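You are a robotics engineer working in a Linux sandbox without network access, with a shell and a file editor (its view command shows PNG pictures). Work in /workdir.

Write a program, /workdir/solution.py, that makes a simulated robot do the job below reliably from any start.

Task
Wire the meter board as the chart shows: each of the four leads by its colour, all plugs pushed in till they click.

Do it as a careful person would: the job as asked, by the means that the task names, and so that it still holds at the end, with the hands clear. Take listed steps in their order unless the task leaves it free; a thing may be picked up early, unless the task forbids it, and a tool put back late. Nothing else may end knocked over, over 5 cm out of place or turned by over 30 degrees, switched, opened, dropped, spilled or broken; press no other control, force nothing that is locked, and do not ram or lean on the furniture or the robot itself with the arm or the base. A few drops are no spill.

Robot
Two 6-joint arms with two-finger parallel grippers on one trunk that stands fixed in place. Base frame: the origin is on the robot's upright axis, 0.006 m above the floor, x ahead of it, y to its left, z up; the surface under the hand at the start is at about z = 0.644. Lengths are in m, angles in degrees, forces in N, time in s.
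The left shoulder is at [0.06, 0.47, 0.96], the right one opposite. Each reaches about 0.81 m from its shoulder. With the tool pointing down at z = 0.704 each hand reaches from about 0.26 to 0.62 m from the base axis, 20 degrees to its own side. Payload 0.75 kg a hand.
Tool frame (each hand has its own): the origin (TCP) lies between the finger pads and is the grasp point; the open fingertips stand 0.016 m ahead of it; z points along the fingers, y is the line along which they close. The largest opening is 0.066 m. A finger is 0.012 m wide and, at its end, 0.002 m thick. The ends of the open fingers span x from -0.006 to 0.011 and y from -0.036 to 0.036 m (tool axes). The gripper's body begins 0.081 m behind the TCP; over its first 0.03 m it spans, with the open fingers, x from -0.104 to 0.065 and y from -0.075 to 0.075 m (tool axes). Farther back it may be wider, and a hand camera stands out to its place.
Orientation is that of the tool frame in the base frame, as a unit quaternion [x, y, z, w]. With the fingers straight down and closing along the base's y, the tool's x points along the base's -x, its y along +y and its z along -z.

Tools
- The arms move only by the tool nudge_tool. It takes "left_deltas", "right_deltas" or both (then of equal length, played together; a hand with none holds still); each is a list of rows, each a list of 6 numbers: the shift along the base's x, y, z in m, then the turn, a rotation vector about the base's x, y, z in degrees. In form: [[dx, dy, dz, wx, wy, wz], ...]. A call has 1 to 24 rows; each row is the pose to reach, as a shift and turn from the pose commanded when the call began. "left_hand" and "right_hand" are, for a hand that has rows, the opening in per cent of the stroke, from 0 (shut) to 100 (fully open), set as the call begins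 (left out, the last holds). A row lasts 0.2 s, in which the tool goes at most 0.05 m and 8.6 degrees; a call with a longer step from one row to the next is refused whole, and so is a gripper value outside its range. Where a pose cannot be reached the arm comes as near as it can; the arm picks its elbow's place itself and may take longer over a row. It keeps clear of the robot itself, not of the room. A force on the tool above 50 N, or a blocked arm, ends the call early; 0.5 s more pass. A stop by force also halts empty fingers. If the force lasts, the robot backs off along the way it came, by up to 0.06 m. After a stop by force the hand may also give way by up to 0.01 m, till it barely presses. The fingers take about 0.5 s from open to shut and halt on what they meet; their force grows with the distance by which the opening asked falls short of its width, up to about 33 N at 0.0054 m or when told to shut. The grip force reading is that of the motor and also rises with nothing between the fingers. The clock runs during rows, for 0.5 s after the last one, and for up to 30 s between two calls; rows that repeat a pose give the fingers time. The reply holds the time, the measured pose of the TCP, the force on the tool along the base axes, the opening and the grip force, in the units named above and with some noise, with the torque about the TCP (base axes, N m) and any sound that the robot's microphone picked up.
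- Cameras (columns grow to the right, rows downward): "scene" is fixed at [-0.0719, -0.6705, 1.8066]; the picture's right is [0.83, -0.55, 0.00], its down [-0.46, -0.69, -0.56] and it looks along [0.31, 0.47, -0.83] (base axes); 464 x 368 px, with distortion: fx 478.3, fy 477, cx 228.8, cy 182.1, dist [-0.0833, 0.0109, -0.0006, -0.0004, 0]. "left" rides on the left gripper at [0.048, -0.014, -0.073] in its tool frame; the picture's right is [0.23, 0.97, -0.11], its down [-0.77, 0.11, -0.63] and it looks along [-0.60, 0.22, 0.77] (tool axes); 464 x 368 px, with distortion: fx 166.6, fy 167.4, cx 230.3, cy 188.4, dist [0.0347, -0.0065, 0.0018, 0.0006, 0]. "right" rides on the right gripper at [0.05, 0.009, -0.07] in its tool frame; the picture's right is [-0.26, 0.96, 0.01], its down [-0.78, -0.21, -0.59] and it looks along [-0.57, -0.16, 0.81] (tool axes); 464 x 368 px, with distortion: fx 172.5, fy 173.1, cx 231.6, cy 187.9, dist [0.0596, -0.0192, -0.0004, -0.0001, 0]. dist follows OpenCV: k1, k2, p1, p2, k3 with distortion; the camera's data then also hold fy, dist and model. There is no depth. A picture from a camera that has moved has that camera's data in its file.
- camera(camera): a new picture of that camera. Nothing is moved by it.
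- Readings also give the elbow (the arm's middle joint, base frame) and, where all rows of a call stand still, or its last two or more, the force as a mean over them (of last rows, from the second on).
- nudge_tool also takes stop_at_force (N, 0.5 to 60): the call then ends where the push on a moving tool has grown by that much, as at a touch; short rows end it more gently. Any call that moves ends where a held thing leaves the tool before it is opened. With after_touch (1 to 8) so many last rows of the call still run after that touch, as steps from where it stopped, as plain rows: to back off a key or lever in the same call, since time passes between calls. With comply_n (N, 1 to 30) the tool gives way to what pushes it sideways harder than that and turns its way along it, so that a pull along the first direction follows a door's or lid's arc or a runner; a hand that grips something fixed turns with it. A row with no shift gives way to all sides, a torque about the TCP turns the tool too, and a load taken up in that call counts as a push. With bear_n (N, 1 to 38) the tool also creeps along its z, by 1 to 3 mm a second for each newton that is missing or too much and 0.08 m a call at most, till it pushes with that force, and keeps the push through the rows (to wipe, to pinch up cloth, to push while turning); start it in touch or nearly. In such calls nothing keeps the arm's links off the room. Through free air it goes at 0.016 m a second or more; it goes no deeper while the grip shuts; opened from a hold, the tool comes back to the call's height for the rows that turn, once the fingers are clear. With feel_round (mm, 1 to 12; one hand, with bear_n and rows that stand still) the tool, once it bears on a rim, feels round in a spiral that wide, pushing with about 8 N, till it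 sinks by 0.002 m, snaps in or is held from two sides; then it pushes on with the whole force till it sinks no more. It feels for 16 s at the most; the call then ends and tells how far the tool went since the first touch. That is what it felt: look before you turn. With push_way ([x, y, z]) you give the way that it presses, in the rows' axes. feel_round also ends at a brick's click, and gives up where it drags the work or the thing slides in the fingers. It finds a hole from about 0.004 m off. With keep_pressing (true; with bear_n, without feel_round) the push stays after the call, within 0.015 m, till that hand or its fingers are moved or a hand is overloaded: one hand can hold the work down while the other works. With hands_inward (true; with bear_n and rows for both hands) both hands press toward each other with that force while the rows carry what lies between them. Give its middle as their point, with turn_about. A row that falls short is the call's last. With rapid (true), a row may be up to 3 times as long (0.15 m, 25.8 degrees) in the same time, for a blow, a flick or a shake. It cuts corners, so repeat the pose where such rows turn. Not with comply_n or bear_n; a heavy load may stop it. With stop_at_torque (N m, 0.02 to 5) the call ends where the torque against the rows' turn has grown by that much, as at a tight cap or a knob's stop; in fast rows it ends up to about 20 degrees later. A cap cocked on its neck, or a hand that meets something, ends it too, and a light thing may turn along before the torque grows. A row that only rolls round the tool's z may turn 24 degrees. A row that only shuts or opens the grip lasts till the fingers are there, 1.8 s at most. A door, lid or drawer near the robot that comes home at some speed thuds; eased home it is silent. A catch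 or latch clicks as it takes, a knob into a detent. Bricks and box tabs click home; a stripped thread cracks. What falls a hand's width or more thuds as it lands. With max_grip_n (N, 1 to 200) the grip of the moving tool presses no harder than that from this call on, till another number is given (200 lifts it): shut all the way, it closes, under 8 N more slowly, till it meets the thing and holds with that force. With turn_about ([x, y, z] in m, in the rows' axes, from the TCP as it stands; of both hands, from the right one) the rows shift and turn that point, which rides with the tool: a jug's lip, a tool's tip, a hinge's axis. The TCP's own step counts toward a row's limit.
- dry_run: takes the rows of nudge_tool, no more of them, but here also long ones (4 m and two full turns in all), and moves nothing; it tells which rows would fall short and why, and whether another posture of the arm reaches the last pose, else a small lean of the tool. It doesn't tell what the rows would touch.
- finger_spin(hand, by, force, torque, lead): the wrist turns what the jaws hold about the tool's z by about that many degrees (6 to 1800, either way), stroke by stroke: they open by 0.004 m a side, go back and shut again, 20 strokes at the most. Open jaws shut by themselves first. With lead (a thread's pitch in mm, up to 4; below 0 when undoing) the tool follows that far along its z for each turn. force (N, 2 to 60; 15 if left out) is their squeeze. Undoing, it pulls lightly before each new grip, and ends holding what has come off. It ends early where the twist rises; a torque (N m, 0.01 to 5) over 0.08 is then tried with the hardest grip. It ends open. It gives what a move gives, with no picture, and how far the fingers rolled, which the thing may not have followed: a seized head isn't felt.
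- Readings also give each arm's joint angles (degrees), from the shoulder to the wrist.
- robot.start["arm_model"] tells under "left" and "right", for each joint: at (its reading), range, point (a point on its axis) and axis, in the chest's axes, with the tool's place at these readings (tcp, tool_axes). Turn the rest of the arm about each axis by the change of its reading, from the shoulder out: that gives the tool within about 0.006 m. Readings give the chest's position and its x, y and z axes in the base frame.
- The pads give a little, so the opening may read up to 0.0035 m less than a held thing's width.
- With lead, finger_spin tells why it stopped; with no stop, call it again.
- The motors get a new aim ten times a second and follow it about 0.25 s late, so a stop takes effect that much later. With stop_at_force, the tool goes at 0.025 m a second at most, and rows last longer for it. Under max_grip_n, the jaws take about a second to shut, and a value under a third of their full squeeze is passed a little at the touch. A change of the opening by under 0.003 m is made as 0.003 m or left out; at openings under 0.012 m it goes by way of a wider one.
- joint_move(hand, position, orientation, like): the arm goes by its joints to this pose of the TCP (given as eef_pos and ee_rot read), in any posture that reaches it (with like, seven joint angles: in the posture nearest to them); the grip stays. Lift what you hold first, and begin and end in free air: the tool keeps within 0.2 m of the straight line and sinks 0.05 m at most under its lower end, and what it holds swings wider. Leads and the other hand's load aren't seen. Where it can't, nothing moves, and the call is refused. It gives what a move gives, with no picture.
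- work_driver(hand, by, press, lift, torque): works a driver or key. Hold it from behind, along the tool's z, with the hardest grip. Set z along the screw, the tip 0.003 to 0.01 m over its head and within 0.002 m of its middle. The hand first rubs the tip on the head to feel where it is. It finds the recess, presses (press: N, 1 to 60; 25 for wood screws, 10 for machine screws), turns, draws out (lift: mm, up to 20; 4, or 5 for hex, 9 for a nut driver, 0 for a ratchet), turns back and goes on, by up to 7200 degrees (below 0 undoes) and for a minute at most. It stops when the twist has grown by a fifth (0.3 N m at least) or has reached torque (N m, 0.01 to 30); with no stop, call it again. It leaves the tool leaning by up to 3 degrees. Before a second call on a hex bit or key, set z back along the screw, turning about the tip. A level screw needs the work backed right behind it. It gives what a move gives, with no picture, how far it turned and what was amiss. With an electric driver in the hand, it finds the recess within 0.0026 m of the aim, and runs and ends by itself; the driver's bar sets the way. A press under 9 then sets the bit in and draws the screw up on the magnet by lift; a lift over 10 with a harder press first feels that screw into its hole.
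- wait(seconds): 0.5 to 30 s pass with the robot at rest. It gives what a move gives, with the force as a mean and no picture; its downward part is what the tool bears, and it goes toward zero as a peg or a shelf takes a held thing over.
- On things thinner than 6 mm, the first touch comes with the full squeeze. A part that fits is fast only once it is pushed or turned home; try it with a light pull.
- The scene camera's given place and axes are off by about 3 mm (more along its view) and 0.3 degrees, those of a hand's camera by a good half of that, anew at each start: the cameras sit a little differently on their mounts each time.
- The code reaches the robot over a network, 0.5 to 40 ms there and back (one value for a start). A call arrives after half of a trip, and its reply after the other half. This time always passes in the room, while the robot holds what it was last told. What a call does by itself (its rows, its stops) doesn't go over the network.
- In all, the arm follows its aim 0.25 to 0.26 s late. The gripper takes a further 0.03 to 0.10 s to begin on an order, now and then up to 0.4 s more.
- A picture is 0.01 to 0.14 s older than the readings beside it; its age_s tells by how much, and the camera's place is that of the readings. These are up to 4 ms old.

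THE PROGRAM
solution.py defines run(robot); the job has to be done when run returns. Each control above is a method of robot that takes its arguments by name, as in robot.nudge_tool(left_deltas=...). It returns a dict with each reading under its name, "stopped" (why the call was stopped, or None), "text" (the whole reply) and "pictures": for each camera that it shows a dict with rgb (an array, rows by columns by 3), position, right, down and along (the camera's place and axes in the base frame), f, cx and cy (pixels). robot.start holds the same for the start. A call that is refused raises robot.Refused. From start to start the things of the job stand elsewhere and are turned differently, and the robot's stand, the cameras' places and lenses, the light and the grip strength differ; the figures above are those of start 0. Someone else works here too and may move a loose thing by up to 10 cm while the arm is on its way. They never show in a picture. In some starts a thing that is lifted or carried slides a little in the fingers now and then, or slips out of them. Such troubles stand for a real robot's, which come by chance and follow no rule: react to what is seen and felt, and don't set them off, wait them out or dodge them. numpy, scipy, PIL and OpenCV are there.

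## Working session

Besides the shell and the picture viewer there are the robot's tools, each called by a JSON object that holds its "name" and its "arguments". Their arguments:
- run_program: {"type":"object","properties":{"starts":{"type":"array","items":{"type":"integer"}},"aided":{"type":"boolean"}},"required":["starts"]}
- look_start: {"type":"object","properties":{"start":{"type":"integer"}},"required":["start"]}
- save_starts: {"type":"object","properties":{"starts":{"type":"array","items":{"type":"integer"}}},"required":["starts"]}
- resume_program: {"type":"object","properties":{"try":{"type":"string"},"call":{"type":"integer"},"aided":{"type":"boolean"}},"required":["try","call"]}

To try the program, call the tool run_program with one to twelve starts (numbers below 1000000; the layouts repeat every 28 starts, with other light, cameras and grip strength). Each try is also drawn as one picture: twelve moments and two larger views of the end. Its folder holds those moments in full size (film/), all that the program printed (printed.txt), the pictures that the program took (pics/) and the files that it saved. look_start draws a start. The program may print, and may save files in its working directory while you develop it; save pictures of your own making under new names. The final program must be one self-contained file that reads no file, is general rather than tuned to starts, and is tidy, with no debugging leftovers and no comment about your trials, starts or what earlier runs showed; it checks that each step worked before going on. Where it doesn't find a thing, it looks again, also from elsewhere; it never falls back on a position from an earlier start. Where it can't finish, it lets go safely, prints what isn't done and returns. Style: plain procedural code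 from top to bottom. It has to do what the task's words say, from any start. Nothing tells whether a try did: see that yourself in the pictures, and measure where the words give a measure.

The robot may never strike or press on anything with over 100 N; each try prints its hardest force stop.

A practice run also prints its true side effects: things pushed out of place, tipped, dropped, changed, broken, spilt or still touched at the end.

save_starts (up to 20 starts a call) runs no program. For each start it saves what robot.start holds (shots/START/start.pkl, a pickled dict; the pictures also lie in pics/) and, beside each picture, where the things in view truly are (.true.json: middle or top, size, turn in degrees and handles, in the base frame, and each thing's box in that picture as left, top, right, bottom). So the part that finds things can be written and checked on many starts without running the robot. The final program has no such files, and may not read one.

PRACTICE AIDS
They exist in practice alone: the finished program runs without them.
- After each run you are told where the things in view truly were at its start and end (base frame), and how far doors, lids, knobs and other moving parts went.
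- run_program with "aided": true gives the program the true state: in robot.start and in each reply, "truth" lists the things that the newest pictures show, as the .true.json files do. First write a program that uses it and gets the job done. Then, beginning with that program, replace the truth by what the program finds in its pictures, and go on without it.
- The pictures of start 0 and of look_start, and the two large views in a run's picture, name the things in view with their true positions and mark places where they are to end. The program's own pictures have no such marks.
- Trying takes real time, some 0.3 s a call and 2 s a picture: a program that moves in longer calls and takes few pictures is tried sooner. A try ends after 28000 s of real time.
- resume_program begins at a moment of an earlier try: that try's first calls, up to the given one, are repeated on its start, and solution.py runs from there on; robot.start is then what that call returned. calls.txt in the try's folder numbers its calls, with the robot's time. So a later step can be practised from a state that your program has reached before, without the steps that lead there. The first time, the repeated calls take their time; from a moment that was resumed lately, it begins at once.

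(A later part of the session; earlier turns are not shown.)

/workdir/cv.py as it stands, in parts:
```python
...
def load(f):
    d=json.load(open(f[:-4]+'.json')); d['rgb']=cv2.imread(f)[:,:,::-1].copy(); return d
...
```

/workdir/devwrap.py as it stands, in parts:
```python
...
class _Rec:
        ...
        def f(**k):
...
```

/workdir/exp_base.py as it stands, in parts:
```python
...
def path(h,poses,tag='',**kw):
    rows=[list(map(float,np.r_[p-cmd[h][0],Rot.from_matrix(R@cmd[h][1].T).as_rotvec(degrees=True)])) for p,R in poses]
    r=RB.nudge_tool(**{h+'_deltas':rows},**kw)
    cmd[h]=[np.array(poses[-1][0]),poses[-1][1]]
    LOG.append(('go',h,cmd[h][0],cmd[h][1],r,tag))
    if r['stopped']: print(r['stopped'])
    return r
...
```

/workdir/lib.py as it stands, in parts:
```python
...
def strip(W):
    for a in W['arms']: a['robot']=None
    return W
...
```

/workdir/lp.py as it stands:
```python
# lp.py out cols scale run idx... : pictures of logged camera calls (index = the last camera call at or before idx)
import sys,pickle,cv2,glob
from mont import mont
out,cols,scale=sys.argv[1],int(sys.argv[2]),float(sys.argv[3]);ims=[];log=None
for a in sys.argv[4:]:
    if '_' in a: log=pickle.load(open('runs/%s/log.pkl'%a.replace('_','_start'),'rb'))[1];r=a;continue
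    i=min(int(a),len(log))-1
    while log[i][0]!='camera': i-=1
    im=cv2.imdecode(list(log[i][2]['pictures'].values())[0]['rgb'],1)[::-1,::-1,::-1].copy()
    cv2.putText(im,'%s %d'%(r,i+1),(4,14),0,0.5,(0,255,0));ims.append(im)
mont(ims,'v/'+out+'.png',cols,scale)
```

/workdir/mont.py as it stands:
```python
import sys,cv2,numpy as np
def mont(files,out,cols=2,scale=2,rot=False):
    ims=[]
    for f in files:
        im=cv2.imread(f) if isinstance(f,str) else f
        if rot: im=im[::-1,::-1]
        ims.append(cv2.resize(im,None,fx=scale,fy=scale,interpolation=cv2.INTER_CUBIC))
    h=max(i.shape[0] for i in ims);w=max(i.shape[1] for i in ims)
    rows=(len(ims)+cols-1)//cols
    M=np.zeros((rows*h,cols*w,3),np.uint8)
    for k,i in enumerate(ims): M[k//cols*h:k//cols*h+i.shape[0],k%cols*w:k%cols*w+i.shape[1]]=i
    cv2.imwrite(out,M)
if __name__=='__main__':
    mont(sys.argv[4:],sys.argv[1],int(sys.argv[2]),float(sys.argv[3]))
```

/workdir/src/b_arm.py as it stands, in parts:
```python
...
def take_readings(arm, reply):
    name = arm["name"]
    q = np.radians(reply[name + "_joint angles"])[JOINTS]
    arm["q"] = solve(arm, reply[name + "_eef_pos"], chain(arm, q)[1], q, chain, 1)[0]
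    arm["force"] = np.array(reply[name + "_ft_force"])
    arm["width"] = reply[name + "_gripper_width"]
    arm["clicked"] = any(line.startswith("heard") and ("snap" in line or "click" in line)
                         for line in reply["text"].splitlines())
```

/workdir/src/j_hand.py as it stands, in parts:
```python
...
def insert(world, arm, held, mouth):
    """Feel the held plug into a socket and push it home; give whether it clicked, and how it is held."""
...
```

```bash
cd /workdir && python3 lp.py a 2 1.4 011_4 204 011_5 259 011_9 136 011_13 340; grep -h -B1 'NO STEP' runs/011_start{4,5,9}/out.txt | cut -c1-200; sed -n '/^\[334\]/,/^\[497\]/p' runs/011_start13/out.txt | grep -v near | cut -c1-170 | awk 'NR<30 || NR>62'
```

```text
[204]    found red ['pow [443.6 -52.6 656.1] y77 t-0 r-3 f0.99 q0.84']
[204] NO STEP red
--
[360]    found red ['pow [443.3 -51.3 656.5] y77 t-0 r-2 f0.98 q0.82']
[360] NO STEP red
--
[259]    found purple ['usb [ 507.  -289.5  753.4] y9 t-0 r2 f0.98 q0.68']
[259] NO STEP purple
--
[396]    found purple ['usb [ 508.  -288.9  753.3] y8 t-0 r2 f0.99 q0.77', 'usb [ 518.6 -320.2  753.4] y2 t0 r-1 f0.88 q0.37']
[396] NO STEP purple
--
[136]    found purple ['sma [ 434.4 -270.   749.8] y44 t-0 r1 f0.99 q0.57']
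[136] NO STEP purple
--
[323]    found purple ['sma [ 433.9 -270.1  750.2] y44 t-0 r2 f0.99 q0.67']
[323] NO STEP purple
[334] PLAN blue net [397.3 -58.7 666.1] y-41 t-0 r5 f0.98 q0.73 left 32 MODEM LAN 0.34
[337]    close net [397.1 -61.1 666.5] y-40 t-1 r-0 f0.99 q0.70 [25.92 15.7  13.77] False
[340]    close net [397.4 -60.9 667. ] y-40 t-2 r-1 f0.99 q0.72 [25.79 15.75 13.7 ] False
[342]    down -4 [7. 8.] False [ 0.74 -0.63  2.45] [-5.7 11.9  8.1]
[343]    down -4 [7. 8.] False [-0.06 -0.27  2.56] [-8.3 12.9 10.9]
[344]    down -4 [7. 8.] False [-0.26 -0.19  2.56] [-12.1  22.3  17.1]
[345]    shut 15.99 network False net [397.3 -60.9 667. ] y-40 t-2 r-1 f0.99 q0.65 [ 0.34  2.15 16.45]
[350]    wide net [435.5  12.4 697.1] y-3 t0 r-0 f0.98 q0.46 | net [433.4  12.5 696.8] y-3 t10 r-0 f0.99 q0.67
[350]    held net [436.   12.5 696.8] y-3 t0 r-0 f0.98 q0.46 [-0.79  0.71  0.58] [-0.29  0.81  0.28] [ 0.02 -0.22 -0.03]
[352]     touch 0 [ 1.95 -0.35 -1.19] [-6.7 10.   4.5]
[353]       push 4.0 [ 6.    0.76 -1.08] [-10.    8.3   4.2] False
[354]       push 5.5 [ 6.94  1.37 -5.99] [-7.3  8.   2. ] False
[355]       push 9.5 [ 9.04  1.37 -5.43] [-17.5  10.9   7.5] False
[356]       push 11.0 [ 9.57  0.94 -5.36] [-23.7  16.5  10.6] False
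[357]       push 15.0 [10.23  1.07 -5.49] [-30.2  16.4  10.5] False
[358]       push 19.0 [11.52  0.88 -5.29] [-26.7   3.7   7.8] False
[359]       push 23.0 [11.53  0.94 -5.26] [-37.5  17.4  13.8] False
[361]    wide net [438.2  14.  692.3] y-2 t0 r-0 f0.98 q0.50 | net [436.5  14.  691.4] y-2 t14 r-0 f0.98 q0.65
[361]    held net [438.2  14.  692.4] y-2 t0 r-0 f0.98 q0.50 [0.09 0.12 0.13] [0.06 0.12 0.15] [ 0.02 -0.11  0.01]
[363]     touch 1 [ 2.1  -0.65 -0.63] [-5.5  9.9  3.6]
[364]       push 4.0 [ 5.78 -0.03 -0.77] [-11.7  10.8   5.9] False
[365]       push 5.5 [ 7.96  0.8  -3.76] [-10.7   8.4   3.4] False
[366]       push 7.0 [ 9.61  0.9  -5.37] [-21.3  15.3  10.1] False
[367]       push 8.5 [ 9.81  0.84 -5.33] [-12.3  -1.3   9. ] False
[368]       push 12.5 [10.42  1.02 -5.33] [-25.8  14.4  10.1] False
[369]       push 16.5 [11.34  1.09 -5.25] [-28.6  14.6  10.6] False
[370]       push 20.5 [11.62  1.1  -5.4 ] [-38.6  18.1  13.7] False
[372]    wide net [438.1  13.2 693.3] y-3 t-0 r0 f0.98 q0.52 | net [436.   13.1 692.4] y-3 t14 r0 f0.99 q0.68
[372]    held net [438.2  13.2 693.2] y-3 t-0 r0 f0.98 q0.52 [-0.01  0.12  0.16] [0.05 0.13 0.13] [ 0.01 -0.11  0.01]
[411]       push 9.5 [ 6.56 -0.86 -1.52] [-24.5  16.3   9.3] False
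[412]       push 13.5 [ 6.75 -1.21 -1.67] [-26.9  16.2   9. ] False
[413]       push 17.5 [ 6.85 -1.2  -1.67] [-23.1   3.2   6.7] False
[414]       push 21.5 [ 6.86 -1.22 -1.63] [-27.8   3.4   5. ] False
[415]       push 25.5 [ 7.   -1.18 -1.64] [-38.7  14.7   8.9] False
[416]       push 29.5 [ 7.03 -1.31 -1.68] [-39.9  19.5   9.9] False
[418]    wide net [437.4   9.9 697.6] y-3 t0 r-0 f0.98 q0.51 | net [435.5  10.  696.6] y-3 t17 r-0 f0.99 q0.67
[418]    held net [437.8  10.  697.4] y-3 t0 r-0 f0.98 q0.51 [-0.45 -0.02  0.08] [-0.09  0.06 -0.14] [ 0.01 -0.15  0.01]
[420]     touch 6 [ 1.64  0.11 -2.02] [-6.3  9.9  3.6]
[421]       push 4.0 [ 6.3   1.72 -1.43] [-12.1  12.4   5.3] False
[422]       push 5.5 [ 6.67  0.57 -2.59] [-13.1   7.3   4.9] False
[423]       push 9.5 [ 6.85  0.54 -2.83] [-19.2  11.9   5.5] False
[424]       push 13.5 [ 6.97  0.39 -3.31] [-26.3  14.7   8.1] False
[425]       push 17.5 [ 7.07  0.39 -3.31] [-24.5   6.1   6.8] False
[426]       push 21.5 [ 7.27  0.4  -3.61] [-21.6  -3.    4.2] False
[427]       push 25.5 [ 7.27  0.45 -3.6 ] [-35.   12.4   4.8] False
[428]       push 29.5 [ 7.38  0.63 -3.66] [-42.2  18.5   8.7] False
[430]    wide net [437.6  12.3 695.2] y-2 t-0 r0 f0.98 q0.50 | net [436.2  12.4 693.7] y-2 t18 r0 f0.99 q0.68
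[430]    held net [437.8  12.3 695.1] y-2 t-0 r0 f0.98 q0.50 [-0.15  0.1   0.16] [0.01 0.14 0.06] [ 0.01 -0.09  0.02]
[432]     touch 7 [1.9  0.08 1.36] [-6.3 10.1  4.3]
[433]       push 4.0 [6.75 0.9  1.48] [-10.3  11.3   5.5] False
[434]       push 5.5 [6.49 0.07 0.96] [-16.   13.9   7. ] False
[435]       push 9.5 [6.71 0.01 0.78] [-25.1  16.7   9.5] False
[436]       push 13.5 [ 6.82 -0.03  0.72] [-21.6   7.1   6.5] False
[437]       push 17.5 [6.84 0.01 0.66] [-32.9  18.1  10.7] False
[438]       push 21.5 [ 7.05 -0.    0.58] [-29.7   4.6   8. ] False
[439]       push 25.5 [ 7.05 -0.04  0.58] [-34.9  11.1   6.1] False
[440]       push 29.5 [7.05 0.06 0.58] [-36.1  10.4   4.5] False
[441]       push 33.5 [ 7.06 -0.03  0.5 ] [-41.6  12.5   6.3] False
[443]    wide net [438.1  11.6 698.5] y-2 t-0 r0 f0.99 q0.45 | net [435.4  11.9 697.9] y-2 t16 r0 f0.99 q0.68
[443]    held net [438.3  11.7 698.4] y-2 t-0 r0 f0.99 q0.45 [-0.04 -0.52  0.24] [ 0.17 -0.47  0.11] [-0.   -0.28  0.03]
[445]     touch 8 [ 1.75  1.56 -1.73] [-6.9  9.7  2.8]
[446]       push 4.0 [ 6.9   3.05 -0.15] [-10.1  10.1   4.5] False
[447]       push 5.5 [ 6.63  2.09 -1.2 ] [-16.2  13.9   5.9] False
[448]       push 9.5 [ 6.83  2.13 -1.3 ] [-23.2  14.7   8. ] False
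[449]       push 13.5 [ 6.95  2.11 -1.26] [-25.   11.9   7.8] False
[450]       push 17.5 [ 7.05  2.17 -1.35] [-31.   15.5  11. ] False
[451]       push 21.5 [ 7.45  2.05 -1.48] [-33.7  10.3   9.2] False
[452]       push 25.5 [ 7.45  2.02 -1.48] [-28.3  -0.5   3.4] False
[453]       push 29.5 [ 7.49  2.11 -1.37] [-32.6   2.3   2.2] False
[454]       push 33.5 [ 7.49  2.11 -1.37] [-35.6   4.7   1.3] False
[455]       push 37.5 [ 7.49  2.21 -1.37] [-40.6   8.1   1.6] False
[456]       push 41.5 [ 7.61  2.22 -1.32] [-42.3   7.1   0.2] False
[457] >> nudge_tool ['stopped in row 1 (left hand): the arm was blocked; the commanded pose is now the measured one']
[457]       push 45.5 [ 6.75  1.65 -2.18] [ 2.1 -3.2 -0.5] False
[460]    wide net [443.5   6.7 712.7] y-3 t1 r-1 f0.99 q0.52 | net [441.1   6.8 711.8] y-2 t19 r-1 f0.98 q0.68
[460]    held net [441.1   6.8 711.8] y-2 t19 r-1 f0.98 q0.68 [-3.01  0.17 -0.95] [-3.01  0.17 -0.95] [  0.02 -18.03  -0.01]
[464]     touch 9 [ 2.23 -0.76  0.24] [-9.5 11.4  2.4]
[465]       push 4.0 [ 2.36 -1.15 -0.01] [-12.1   6.8   3.8] False
[466]       push 8.0 [ 2.69 -1.28 -1.05] [ -1.  -12.5  -0.1] False
[467]       push 12.0 [ 2.79 -1.18 -1.36] [-29.8  16.9   7.9] False
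[468]       push 16.0 [ 2.89 -1.15 -1.26] [-22.5   4.    4.2] False
[469]       push 20.0 [ 3.03 -1.26 -1.3 ] [-13.5 -12.5   3.5] False
[470]       push 24.0 [ 3.03 -0.99 -1.37] [-40.   18.3   8.1] False
[472]    wide net [437.5  11.  696.7] y-2 t0 r0 f0.99 q0.67 | net [436.3  11.2 697.7] y-2 t5 r0 f0.99 q0.81
[472]    held net [437.7  11.5 696. ] y-2 t5 r0 f0.99 q0.81 [-1.52  0.09  1.74] [-0.12  0.49  0.02] [-0.01 -5.1  -0.01]
[473]     touch 10 [-1.63  0.8   0.6 ] [-10.2  12.8   3. ]
[474]       push 4.0 [ 3.08  2.33 -0.22] [-13.7  13.2   1.6] False
[475]       push 5.5 [ 6.05 -0.02  5.34] [-16.6  12.3   2.1] False
[476]       push 7.0 [5.75 1.15 7.34] [-22.4  17.8  -7.4] False
[477]       push 11.0 [ 6.63  0.56 11.43] [-29.6  21.1  -8.5] False
[478]       push 15.0 [ 8.01  0.44 13.02] [-27.4  14.1  -6.2] False
[479]       push 19.0 [ 9.24  0.48 14.86] [-30.5  13.3  -5.9] False
[480]       push 23.0 [15.92  2.77 21.11] [-30.9   6.6  -1.8] False
[481] >> nudge_tool ['stopped in row 1 (left hand): the force on the tool passed its limit at 50 N (the readings are from after the stop); the commanded pose is now the m
[481]       push 24.5 [15.86  3.79 24.98] [  7.8 -10.1  -1.1] False
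[484]    wide net [445.3  10.  739.2] y-3 t2 r-1 f0.54 q0.01 | net [446.3  10.  734.3] y-3 t-14 r-1 f0.58 q0.05
[484]    held net [445.1   9.7 735.9] y-3 t-14 r-1 f0.58 q0.05 [ 0.83 -0.13 -5.24] [-0.31 -0.51 -3.54] [-0.01 15.7   0.01]
[493]    found blue ['net [396.4  12.6 666.7] y-31 t-0 r0 f0.94 q0.49']
[496]    found blue ['net [395.9  12.4 667.7] y-31 t-1 r-2 f0.96 q0.68']
[497] PLAN blue net [395.9  12.4 667.7] y-31 t-1 r-2 f0.96 q0.68 left 27 MODEM LAN 0.48
```

View /workdir/v/a.png

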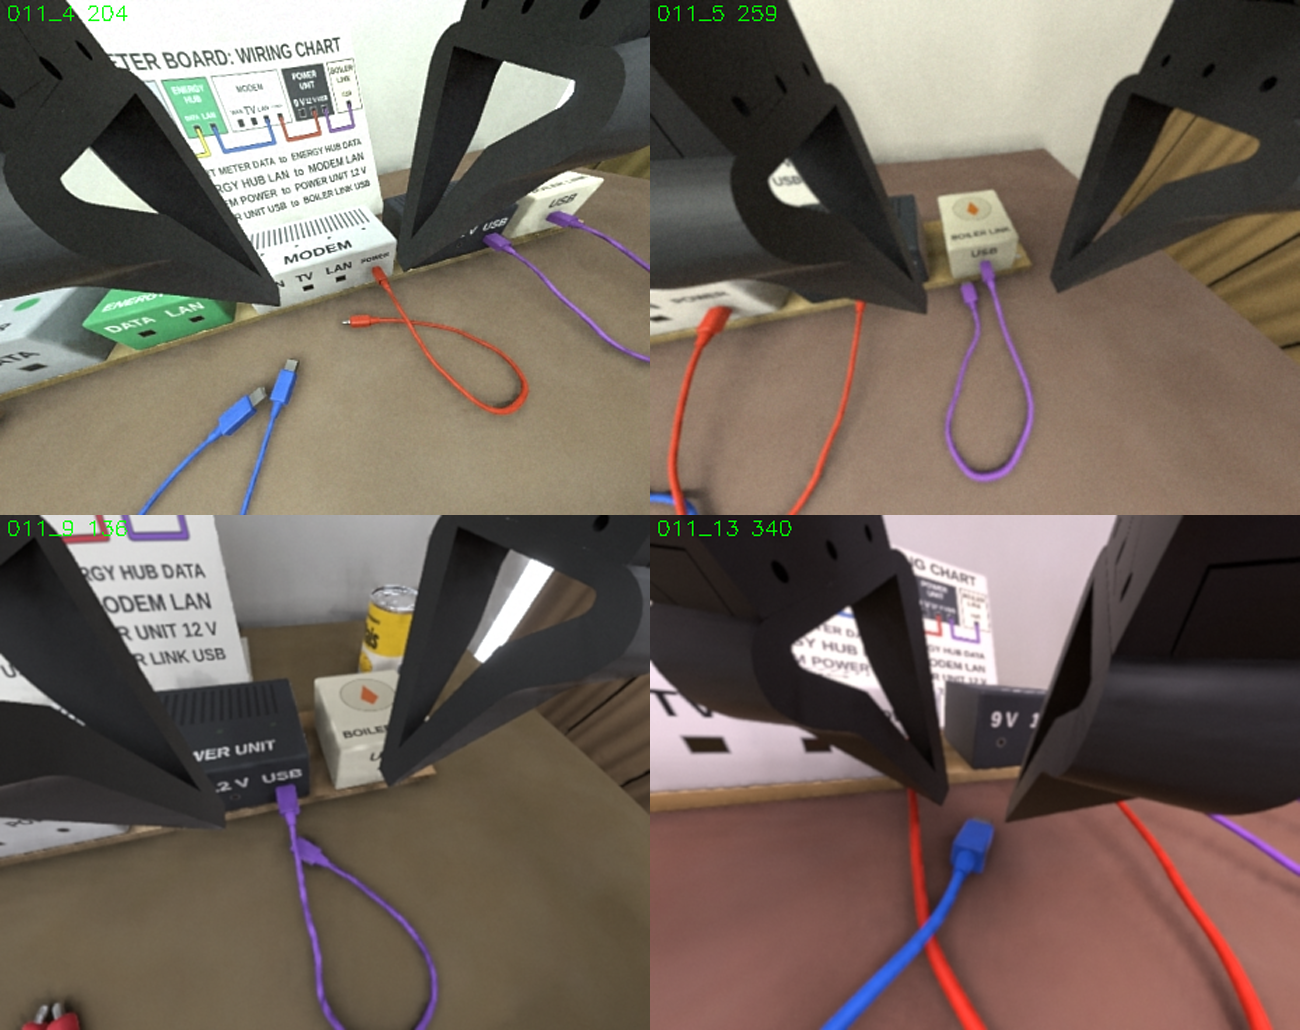

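```bash
cd /workdir && cat > ht.py <<'EOF'
# ht.py RUN : held-plug estimates against the truth (only notable ones), and seating offsets
import sys,glob,re,pickle,numpy as np
np.set_printoptions(precision=1,suppress=True,linewidth=200)
S={}
for d in sorted(sum([glob.glob(f'runs/{r}_start*/log.pkl') for r in sys.argv[1:]],[])):
    log=pickle.load(open(d,'rb'))[1];prev=''
    for l in open(d[:-7]+'out.txt'):
        w=l.split()
        if len(w)>1 and w[1]=='held':
            n=int(w[0][1:-1]);m=re.search(r'held \w+ \[(.*?)\] y(\S+) t(\S+) r\S+ f(\S+) q(\S+)',l);p=np.array(m[1].split(),float)
            T=[t for t in log[n-1][2].get('truth',[]) if 'plug' in t['name']]
            if T:
                t=min(T,key=lambda t:np.linalg.norm(np.array(t['centre'])*1000-p))
                if abs(t['tilt']-90)>3 or abs(float(m[3]))>3 or float(m[5])<0.58: print(d.split('/')[1],n,w[2],'true tilt',90-t['tilt'],'est',m[3],'q',m[5],np.array(t['centre'])*1000-p,prev.split('|')[-1].split(']')[-1].strip() if 'wide' in prev else '')
        if len(w)>1 and w[1]=='SEATED':
            m=re.search(r'SEATED (.*) (left|right) (\d+) \[(.*)\]',l);S.setdefault((m[1],m[2]),[]).append(np.array(m[4].split(),float))
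        prev=l
for k,v in sorted(S.items()): print(k,len(v),np.mean(v,0),np.std(v,0))
EOF
python3 ht.py 011; python3 - <<'EOF'
import sys;sys.path.insert(0,'/workdir')
import glob
from mont import mont
fs=sorted(glob.glob('/workdir/runs/011_start1/pics/*right.png'));print(len(fs));mont(fs[3:5],'/workdir/v/a.png',2,1.2,rot=True)
EOF
```

```text
011_start11 287 net true tilt -9 est 12 q 0.85 [3.2 1.8 0.7] y-5 t12 r0 f0.99 q0.85
011_start12 177 pow true tilt -4 est 4 q 0.78 [-6.9 -4.  -1.6] y2 t4 r-1 f0.99 q0.78
011_start12 204 pow true tilt 2 est -1 q 0.29 [-5.8 -3.8 -0.8] y2 t-9 r-0 f0.96 q0.36
011_start12 263 net true tilt -4 est 0 q 0.75 [-3.  -3.4 -2.9] 
011_start13 350 net true tilt -10 est 0 q 0.46 [-4.  -3.5 -0.8] y-3 t10 r-0 f0.99 q0.67
011_start13 361 net true tilt -10 est 0 q 0.50 [-5.2 -4.  -1.4] y-2 t14 r-0 f0.98 q0.65
011_start13 372 net true tilt -9 est -0 q 0.52 [-5.2 -4.2 -1.2] y-3 t14 r0 f0.99 q0.68
011_start13 382 net true tilt -11 est -0 q 0.48 [-4.8 -4.1 -0.2] y-2 t15 r-0 f0.99 q0.66
011_start13 394 net true tilt -12 est 0 q 0.54 [-5.4 -4.1 -0.4] y-2 t16 r-0 f0.99 q0.67
011_start13 406 net true tilt -12 est -0 q 0.56 [-5.3 -4.1 -0.7] y-3 t17 r0 f0.99 q0.66
011_start13 418 net true tilt -13 est 0 q 0.51 [-5.8 -4.  -0.4] y-3 t17 r-0 f0.99 q0.67
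011_start13 430 net true tilt -13 est -0 q 0.50 [-4.8 -4.3 -0.1] y-2 t18 r0 f0.99 q0.68
011_start13 443 net true tilt -14 est -0 q 0.45 [-5.3 -3.7 -0.4] y-2 t16 r0 f0.99 q0.68
011_start13 460 net true tilt -16 est 19 q 0.68 [-2.1 -3.8  0.2] y-2 t19 r-1 f0.98 q0.68
011_start13 472 net true tilt 3 est 5 q 0.81 [-1.7 -4.5  1. ] y-2 t5 r0 f0.99 q0.81
011_start13 484 net true tilt 66 est -14 q 0.05 [-3.1 -3.7  4.1] y-3 t-14 r-1 f0.58 q0.05
011_start5 164 pow true tilt -6 est 0 q 0.72 [ 8.5 -0.3  1.7] 
011_start5 175 pow true tilt -5 est -0 q 0.75 [8.  0.8 1.3] 
011_start5 185 pow true tilt -4 est -1 q 0.70 [7.6 0.2 1.1] y3 t-2 r0 f0.98 q0.72
011_start5 192 pow true tilt -5 est -1 q 0.70 [8.5 0.1 1.8] y3 t0 r0 f0.98 q0.72
011_start6 195 net true tilt 1 est -1 q 0.50 [-1.3  1.1 -4.4] y-7 t-2 r0 f0.98 q0.55
('BOILER LINK USB', 'right') 7 [-1.9  0.6  1.2] [1.4 0.2 0.7]
('ENERGY HUB DATA', 'left') 8 [-1.8 -0.   0.8] [1.1 0.3 0.8]
('ENERGY HUB LAN', 'left') 8 [-1.   0.1  0.6] [1.5 0.3 0.7]
('MODEM LAN', 'left') 4 [ 0.1  0.6 -0.1] [0.9 0.4 0.6]
('MODEM LAN', 'right') 4 [-0.7 -0.4  0.1] [1.5 0.4 0.6]
('MODEM POWER', 'right') 8 [-1.4  0.2 -0.5] [1.5 0.2 0.6]
('POWER UNIT 12 V', 'right') 7 [-1.   0.1  0. ] [1.3 0.4 0.6]
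('POWER UNIT USB', 'right') 7 [-1.9  0.3  0.4] [0.9 0.3 0.4]
('SMART METER DATA', 'left') 8 [-1.  -0.2  0. ] [1.  0.5 0.7]
19
```

View /workdir/v/a.png

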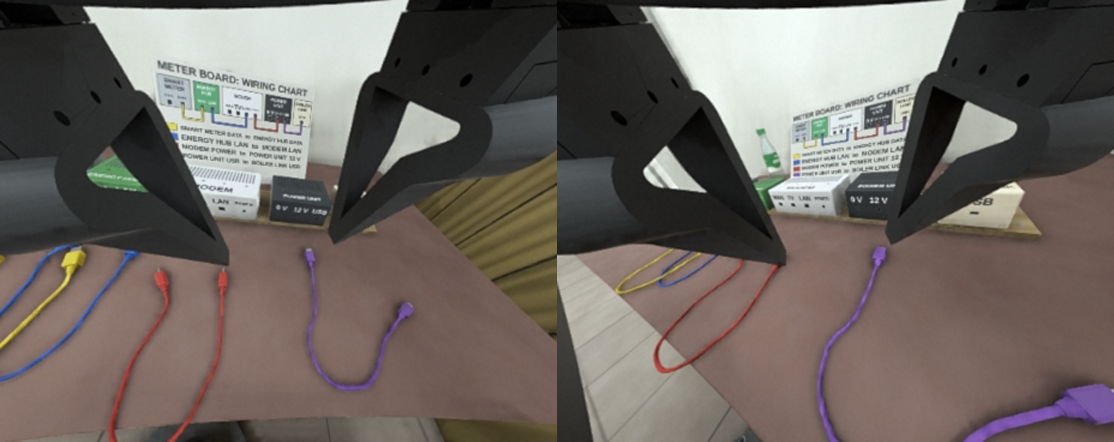

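```bash
cd /workdir && cat > tr.py <<'EOF'
# tr.py RUN_START from to colour : calls with the true pose of the plug nearest to the working hand
import sys,pickle,numpy as np
log=pickle.load(open('runs/%s/log.pkl'%sys.argv[1].replace('_','_start'),'rb'))[1]
for i in range(int(sys.argv[2])-1,min(int(sys.argv[3]),len(log))):
    n,k,r=log[i]
    if n=='dry_run' or isinstance(r,str): continue
    h='left' if 'left' in str(list(k))+str(k.get('camera'))+str(k.get('hand')) else 'right'
    T=[t for t in r.get('truth',[]) if 'plug' in t['name'] and sys.argv[4] in t['name']]
    print(i+1,n[:5],len(k.get(h+'_deltas',[])),r.get(h+'_eef_pos'),r.get(h+'_ft_force'),r.get(h+'_gripper_width'),[(t['centre'],t['yaw']+90,t['tilt']-90) for t in T])
EOF
python3 tr.py 011_13 340 350 blue; python3 tr.py 011_11 279 287 blue; grep -A6 '^\[273\] PLAN' runs/011_start11/out.txt | cut -c1-150
```

```text
340 camer 0 None None None [([0.473, 0.178, 0.698], -3.0, -2), ([0.395, -0.063, 0.668], -41.0, -10)]
341 nudge 4 [0.3939, -0.0562, 0.7064] [-5.6, 9.7, 3.2] 0.0299 [([0.473, 0.178, 0.698], -3.0, -2), ([0.395, -0.063, 0.668], -41.0, -10)]
342 nudge 6 [0.3918, -0.0563, 0.6787] [-5.7, 11.9, 8.1] 0.0297 [([0.473, 0.178, 0.698], -3.0, -2), ([0.395, -0.061, 0.667], -50.0, -1)]
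343 nudge 7 [0.391, -0.0559, 0.6788] [-8.3, 12.9, 10.9] 0.0297 [([0.473, 0.178, 0.698], -3.0, -2), ([0.395, -0.06, 0.667], -51.0, -1)]
344 nudge 7 [0.3908, -0.0558, 0.6788] [-12.1, 22.3, 17.1] 0.0293 [([0.473, 0.178, 0.698], -3.0, -1), ([0.394, -0.056, 0.667], -51.0, -2)]
345 nudge 4 [0.3909, -0.0576, 0.6787] [-7.7, 13.0, 11.7] 0.0143 [([0.473, 0.178, 0.698], -3.0, -1), ([0.392, -0.062, 0.668], -43.0, -4)]
346 nudge 3 [0.3887, -0.0539, 0.6962] [6.0, -9.9, -7.8] 0.0143 [([0.473, 0.178, 0.698], -3.0, -1), ([0.39, -0.058, 0.685], -42.0, -5)]
348 nudge 12 [0.4174, 0.0117, 0.7077] [-2.6, 3.8, 3.3] 0.0141 [([0.473, 0.178, 0.697], -3.0, -1), ([0.422, 0.008, 0.698], -3.0, 10)]
349 nudge 3 [0.4267, 0.0123, 0.705] [-6.2, 9.2, 3.4] 0.0141 [([0.473, 0.178, 0.697], -2.0, -1), ([0.432, 0.009, 0.696], -4.0, 10)]
350 camer 0 None None None [([0.473, 0.178, 0.697], -2.0, -1), ([0.432, 0.009, 0.696], -4.0, 10)]
279 camer 0 None None None [([0.469, -0.013, 0.772], -6.0, 1), ([0.427, 0.072, 0.739], 47.0, 0)]
280 nudge 4 [0.4209, 0.0723, 0.779] [0.1, -1.5, 2.5] 0.03 [([0.469, -0.013, 0.772], -6.0, 1), ([0.427, 0.072, 0.739], 47.0, 0)]
281 nudge 6 [0.4211, 0.0732, 0.7489] [-6.4, 9.4, 3.3] 0.03 [([0.469, -0.013, 0.772], -6.0, 1), ([0.427, 0.072, 0.739], 47.0, 0)]
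282 nudge 4 [0.4219, 0.0727, 0.7491] [-4.5, 6.5, 3.5] 0.014 [([0.469, -0.013, 0.772], -6.0, 1), ([0.427, 0.073, 0.739], 47.0, 0)]
283 nudge 3 [0.4211, 0.0731, 0.779] [4.6, -6.6, -4.5] 0.014 [([0.469, -0.013, 0.772], -6.0, 1), ([0.426, 0.073, 0.769], 47.0, 0)]
285 nudge 16 [0.4431, 0.1658, 0.7832] [-1.0, 1.6, 2.1] 0.014 [([0.469, -0.013, 0.772], -6.0, 1), ([0.448, 0.16, 0.772], -4.0, 10)]
286 nudge 2 [0.4507, 0.1643, 0.7813] [-5.8, 5.0, 2.7] 0.014 [([0.469, -0.013, 0.772], -6.0, 1), ([0.455, 0.159, 0.77], -4.0, 9)]
287 camer 0 None None None [([0.469, -0.013, 0.772], -6.0, 1), ([0.455, 0.159, 0.77], -4.0, 9)]
[273] PLAN blue net [423.2  70.4 739.6] y46 t-0 r-5 f0.99 q0.77 left 27 ENERGY HUB LAN 0.21
[276]    close net [423.6  70.6 738.2] y46 t-0 r2 f0.99 q0.87 [25.95 15.53 13.78] False
[279]    close net [423.4  70.5 738.4] y47 t-0 r1 f0.99 q0.91 [26.   15.42 13.76] False
[281]    down 0 [8. 8.] False [-0.35  1.35 -0.43] [-6.4  9.4  3.3]
[282]    shut 15.59 network False net [423.4  70.6 738.3] y47 t-0 r2 f0.99 q0.92 [ 1.88 -0.26 12.17]
[287]    wide net [451.5 156.9 770.3] y-5 t0 r0 f0.98 q0.54 | net [452.4 157.3 768.8] y-5 t12 r0 f0.99 q0.85
[287]    held net [451.8 157.2 769.3] y-5 t12 r0 f0.99 q0.85 [ 0.57  0.14 -0.54] [-0.06  0.   -0.09] [ -0.   -12.43  -0.04]
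```

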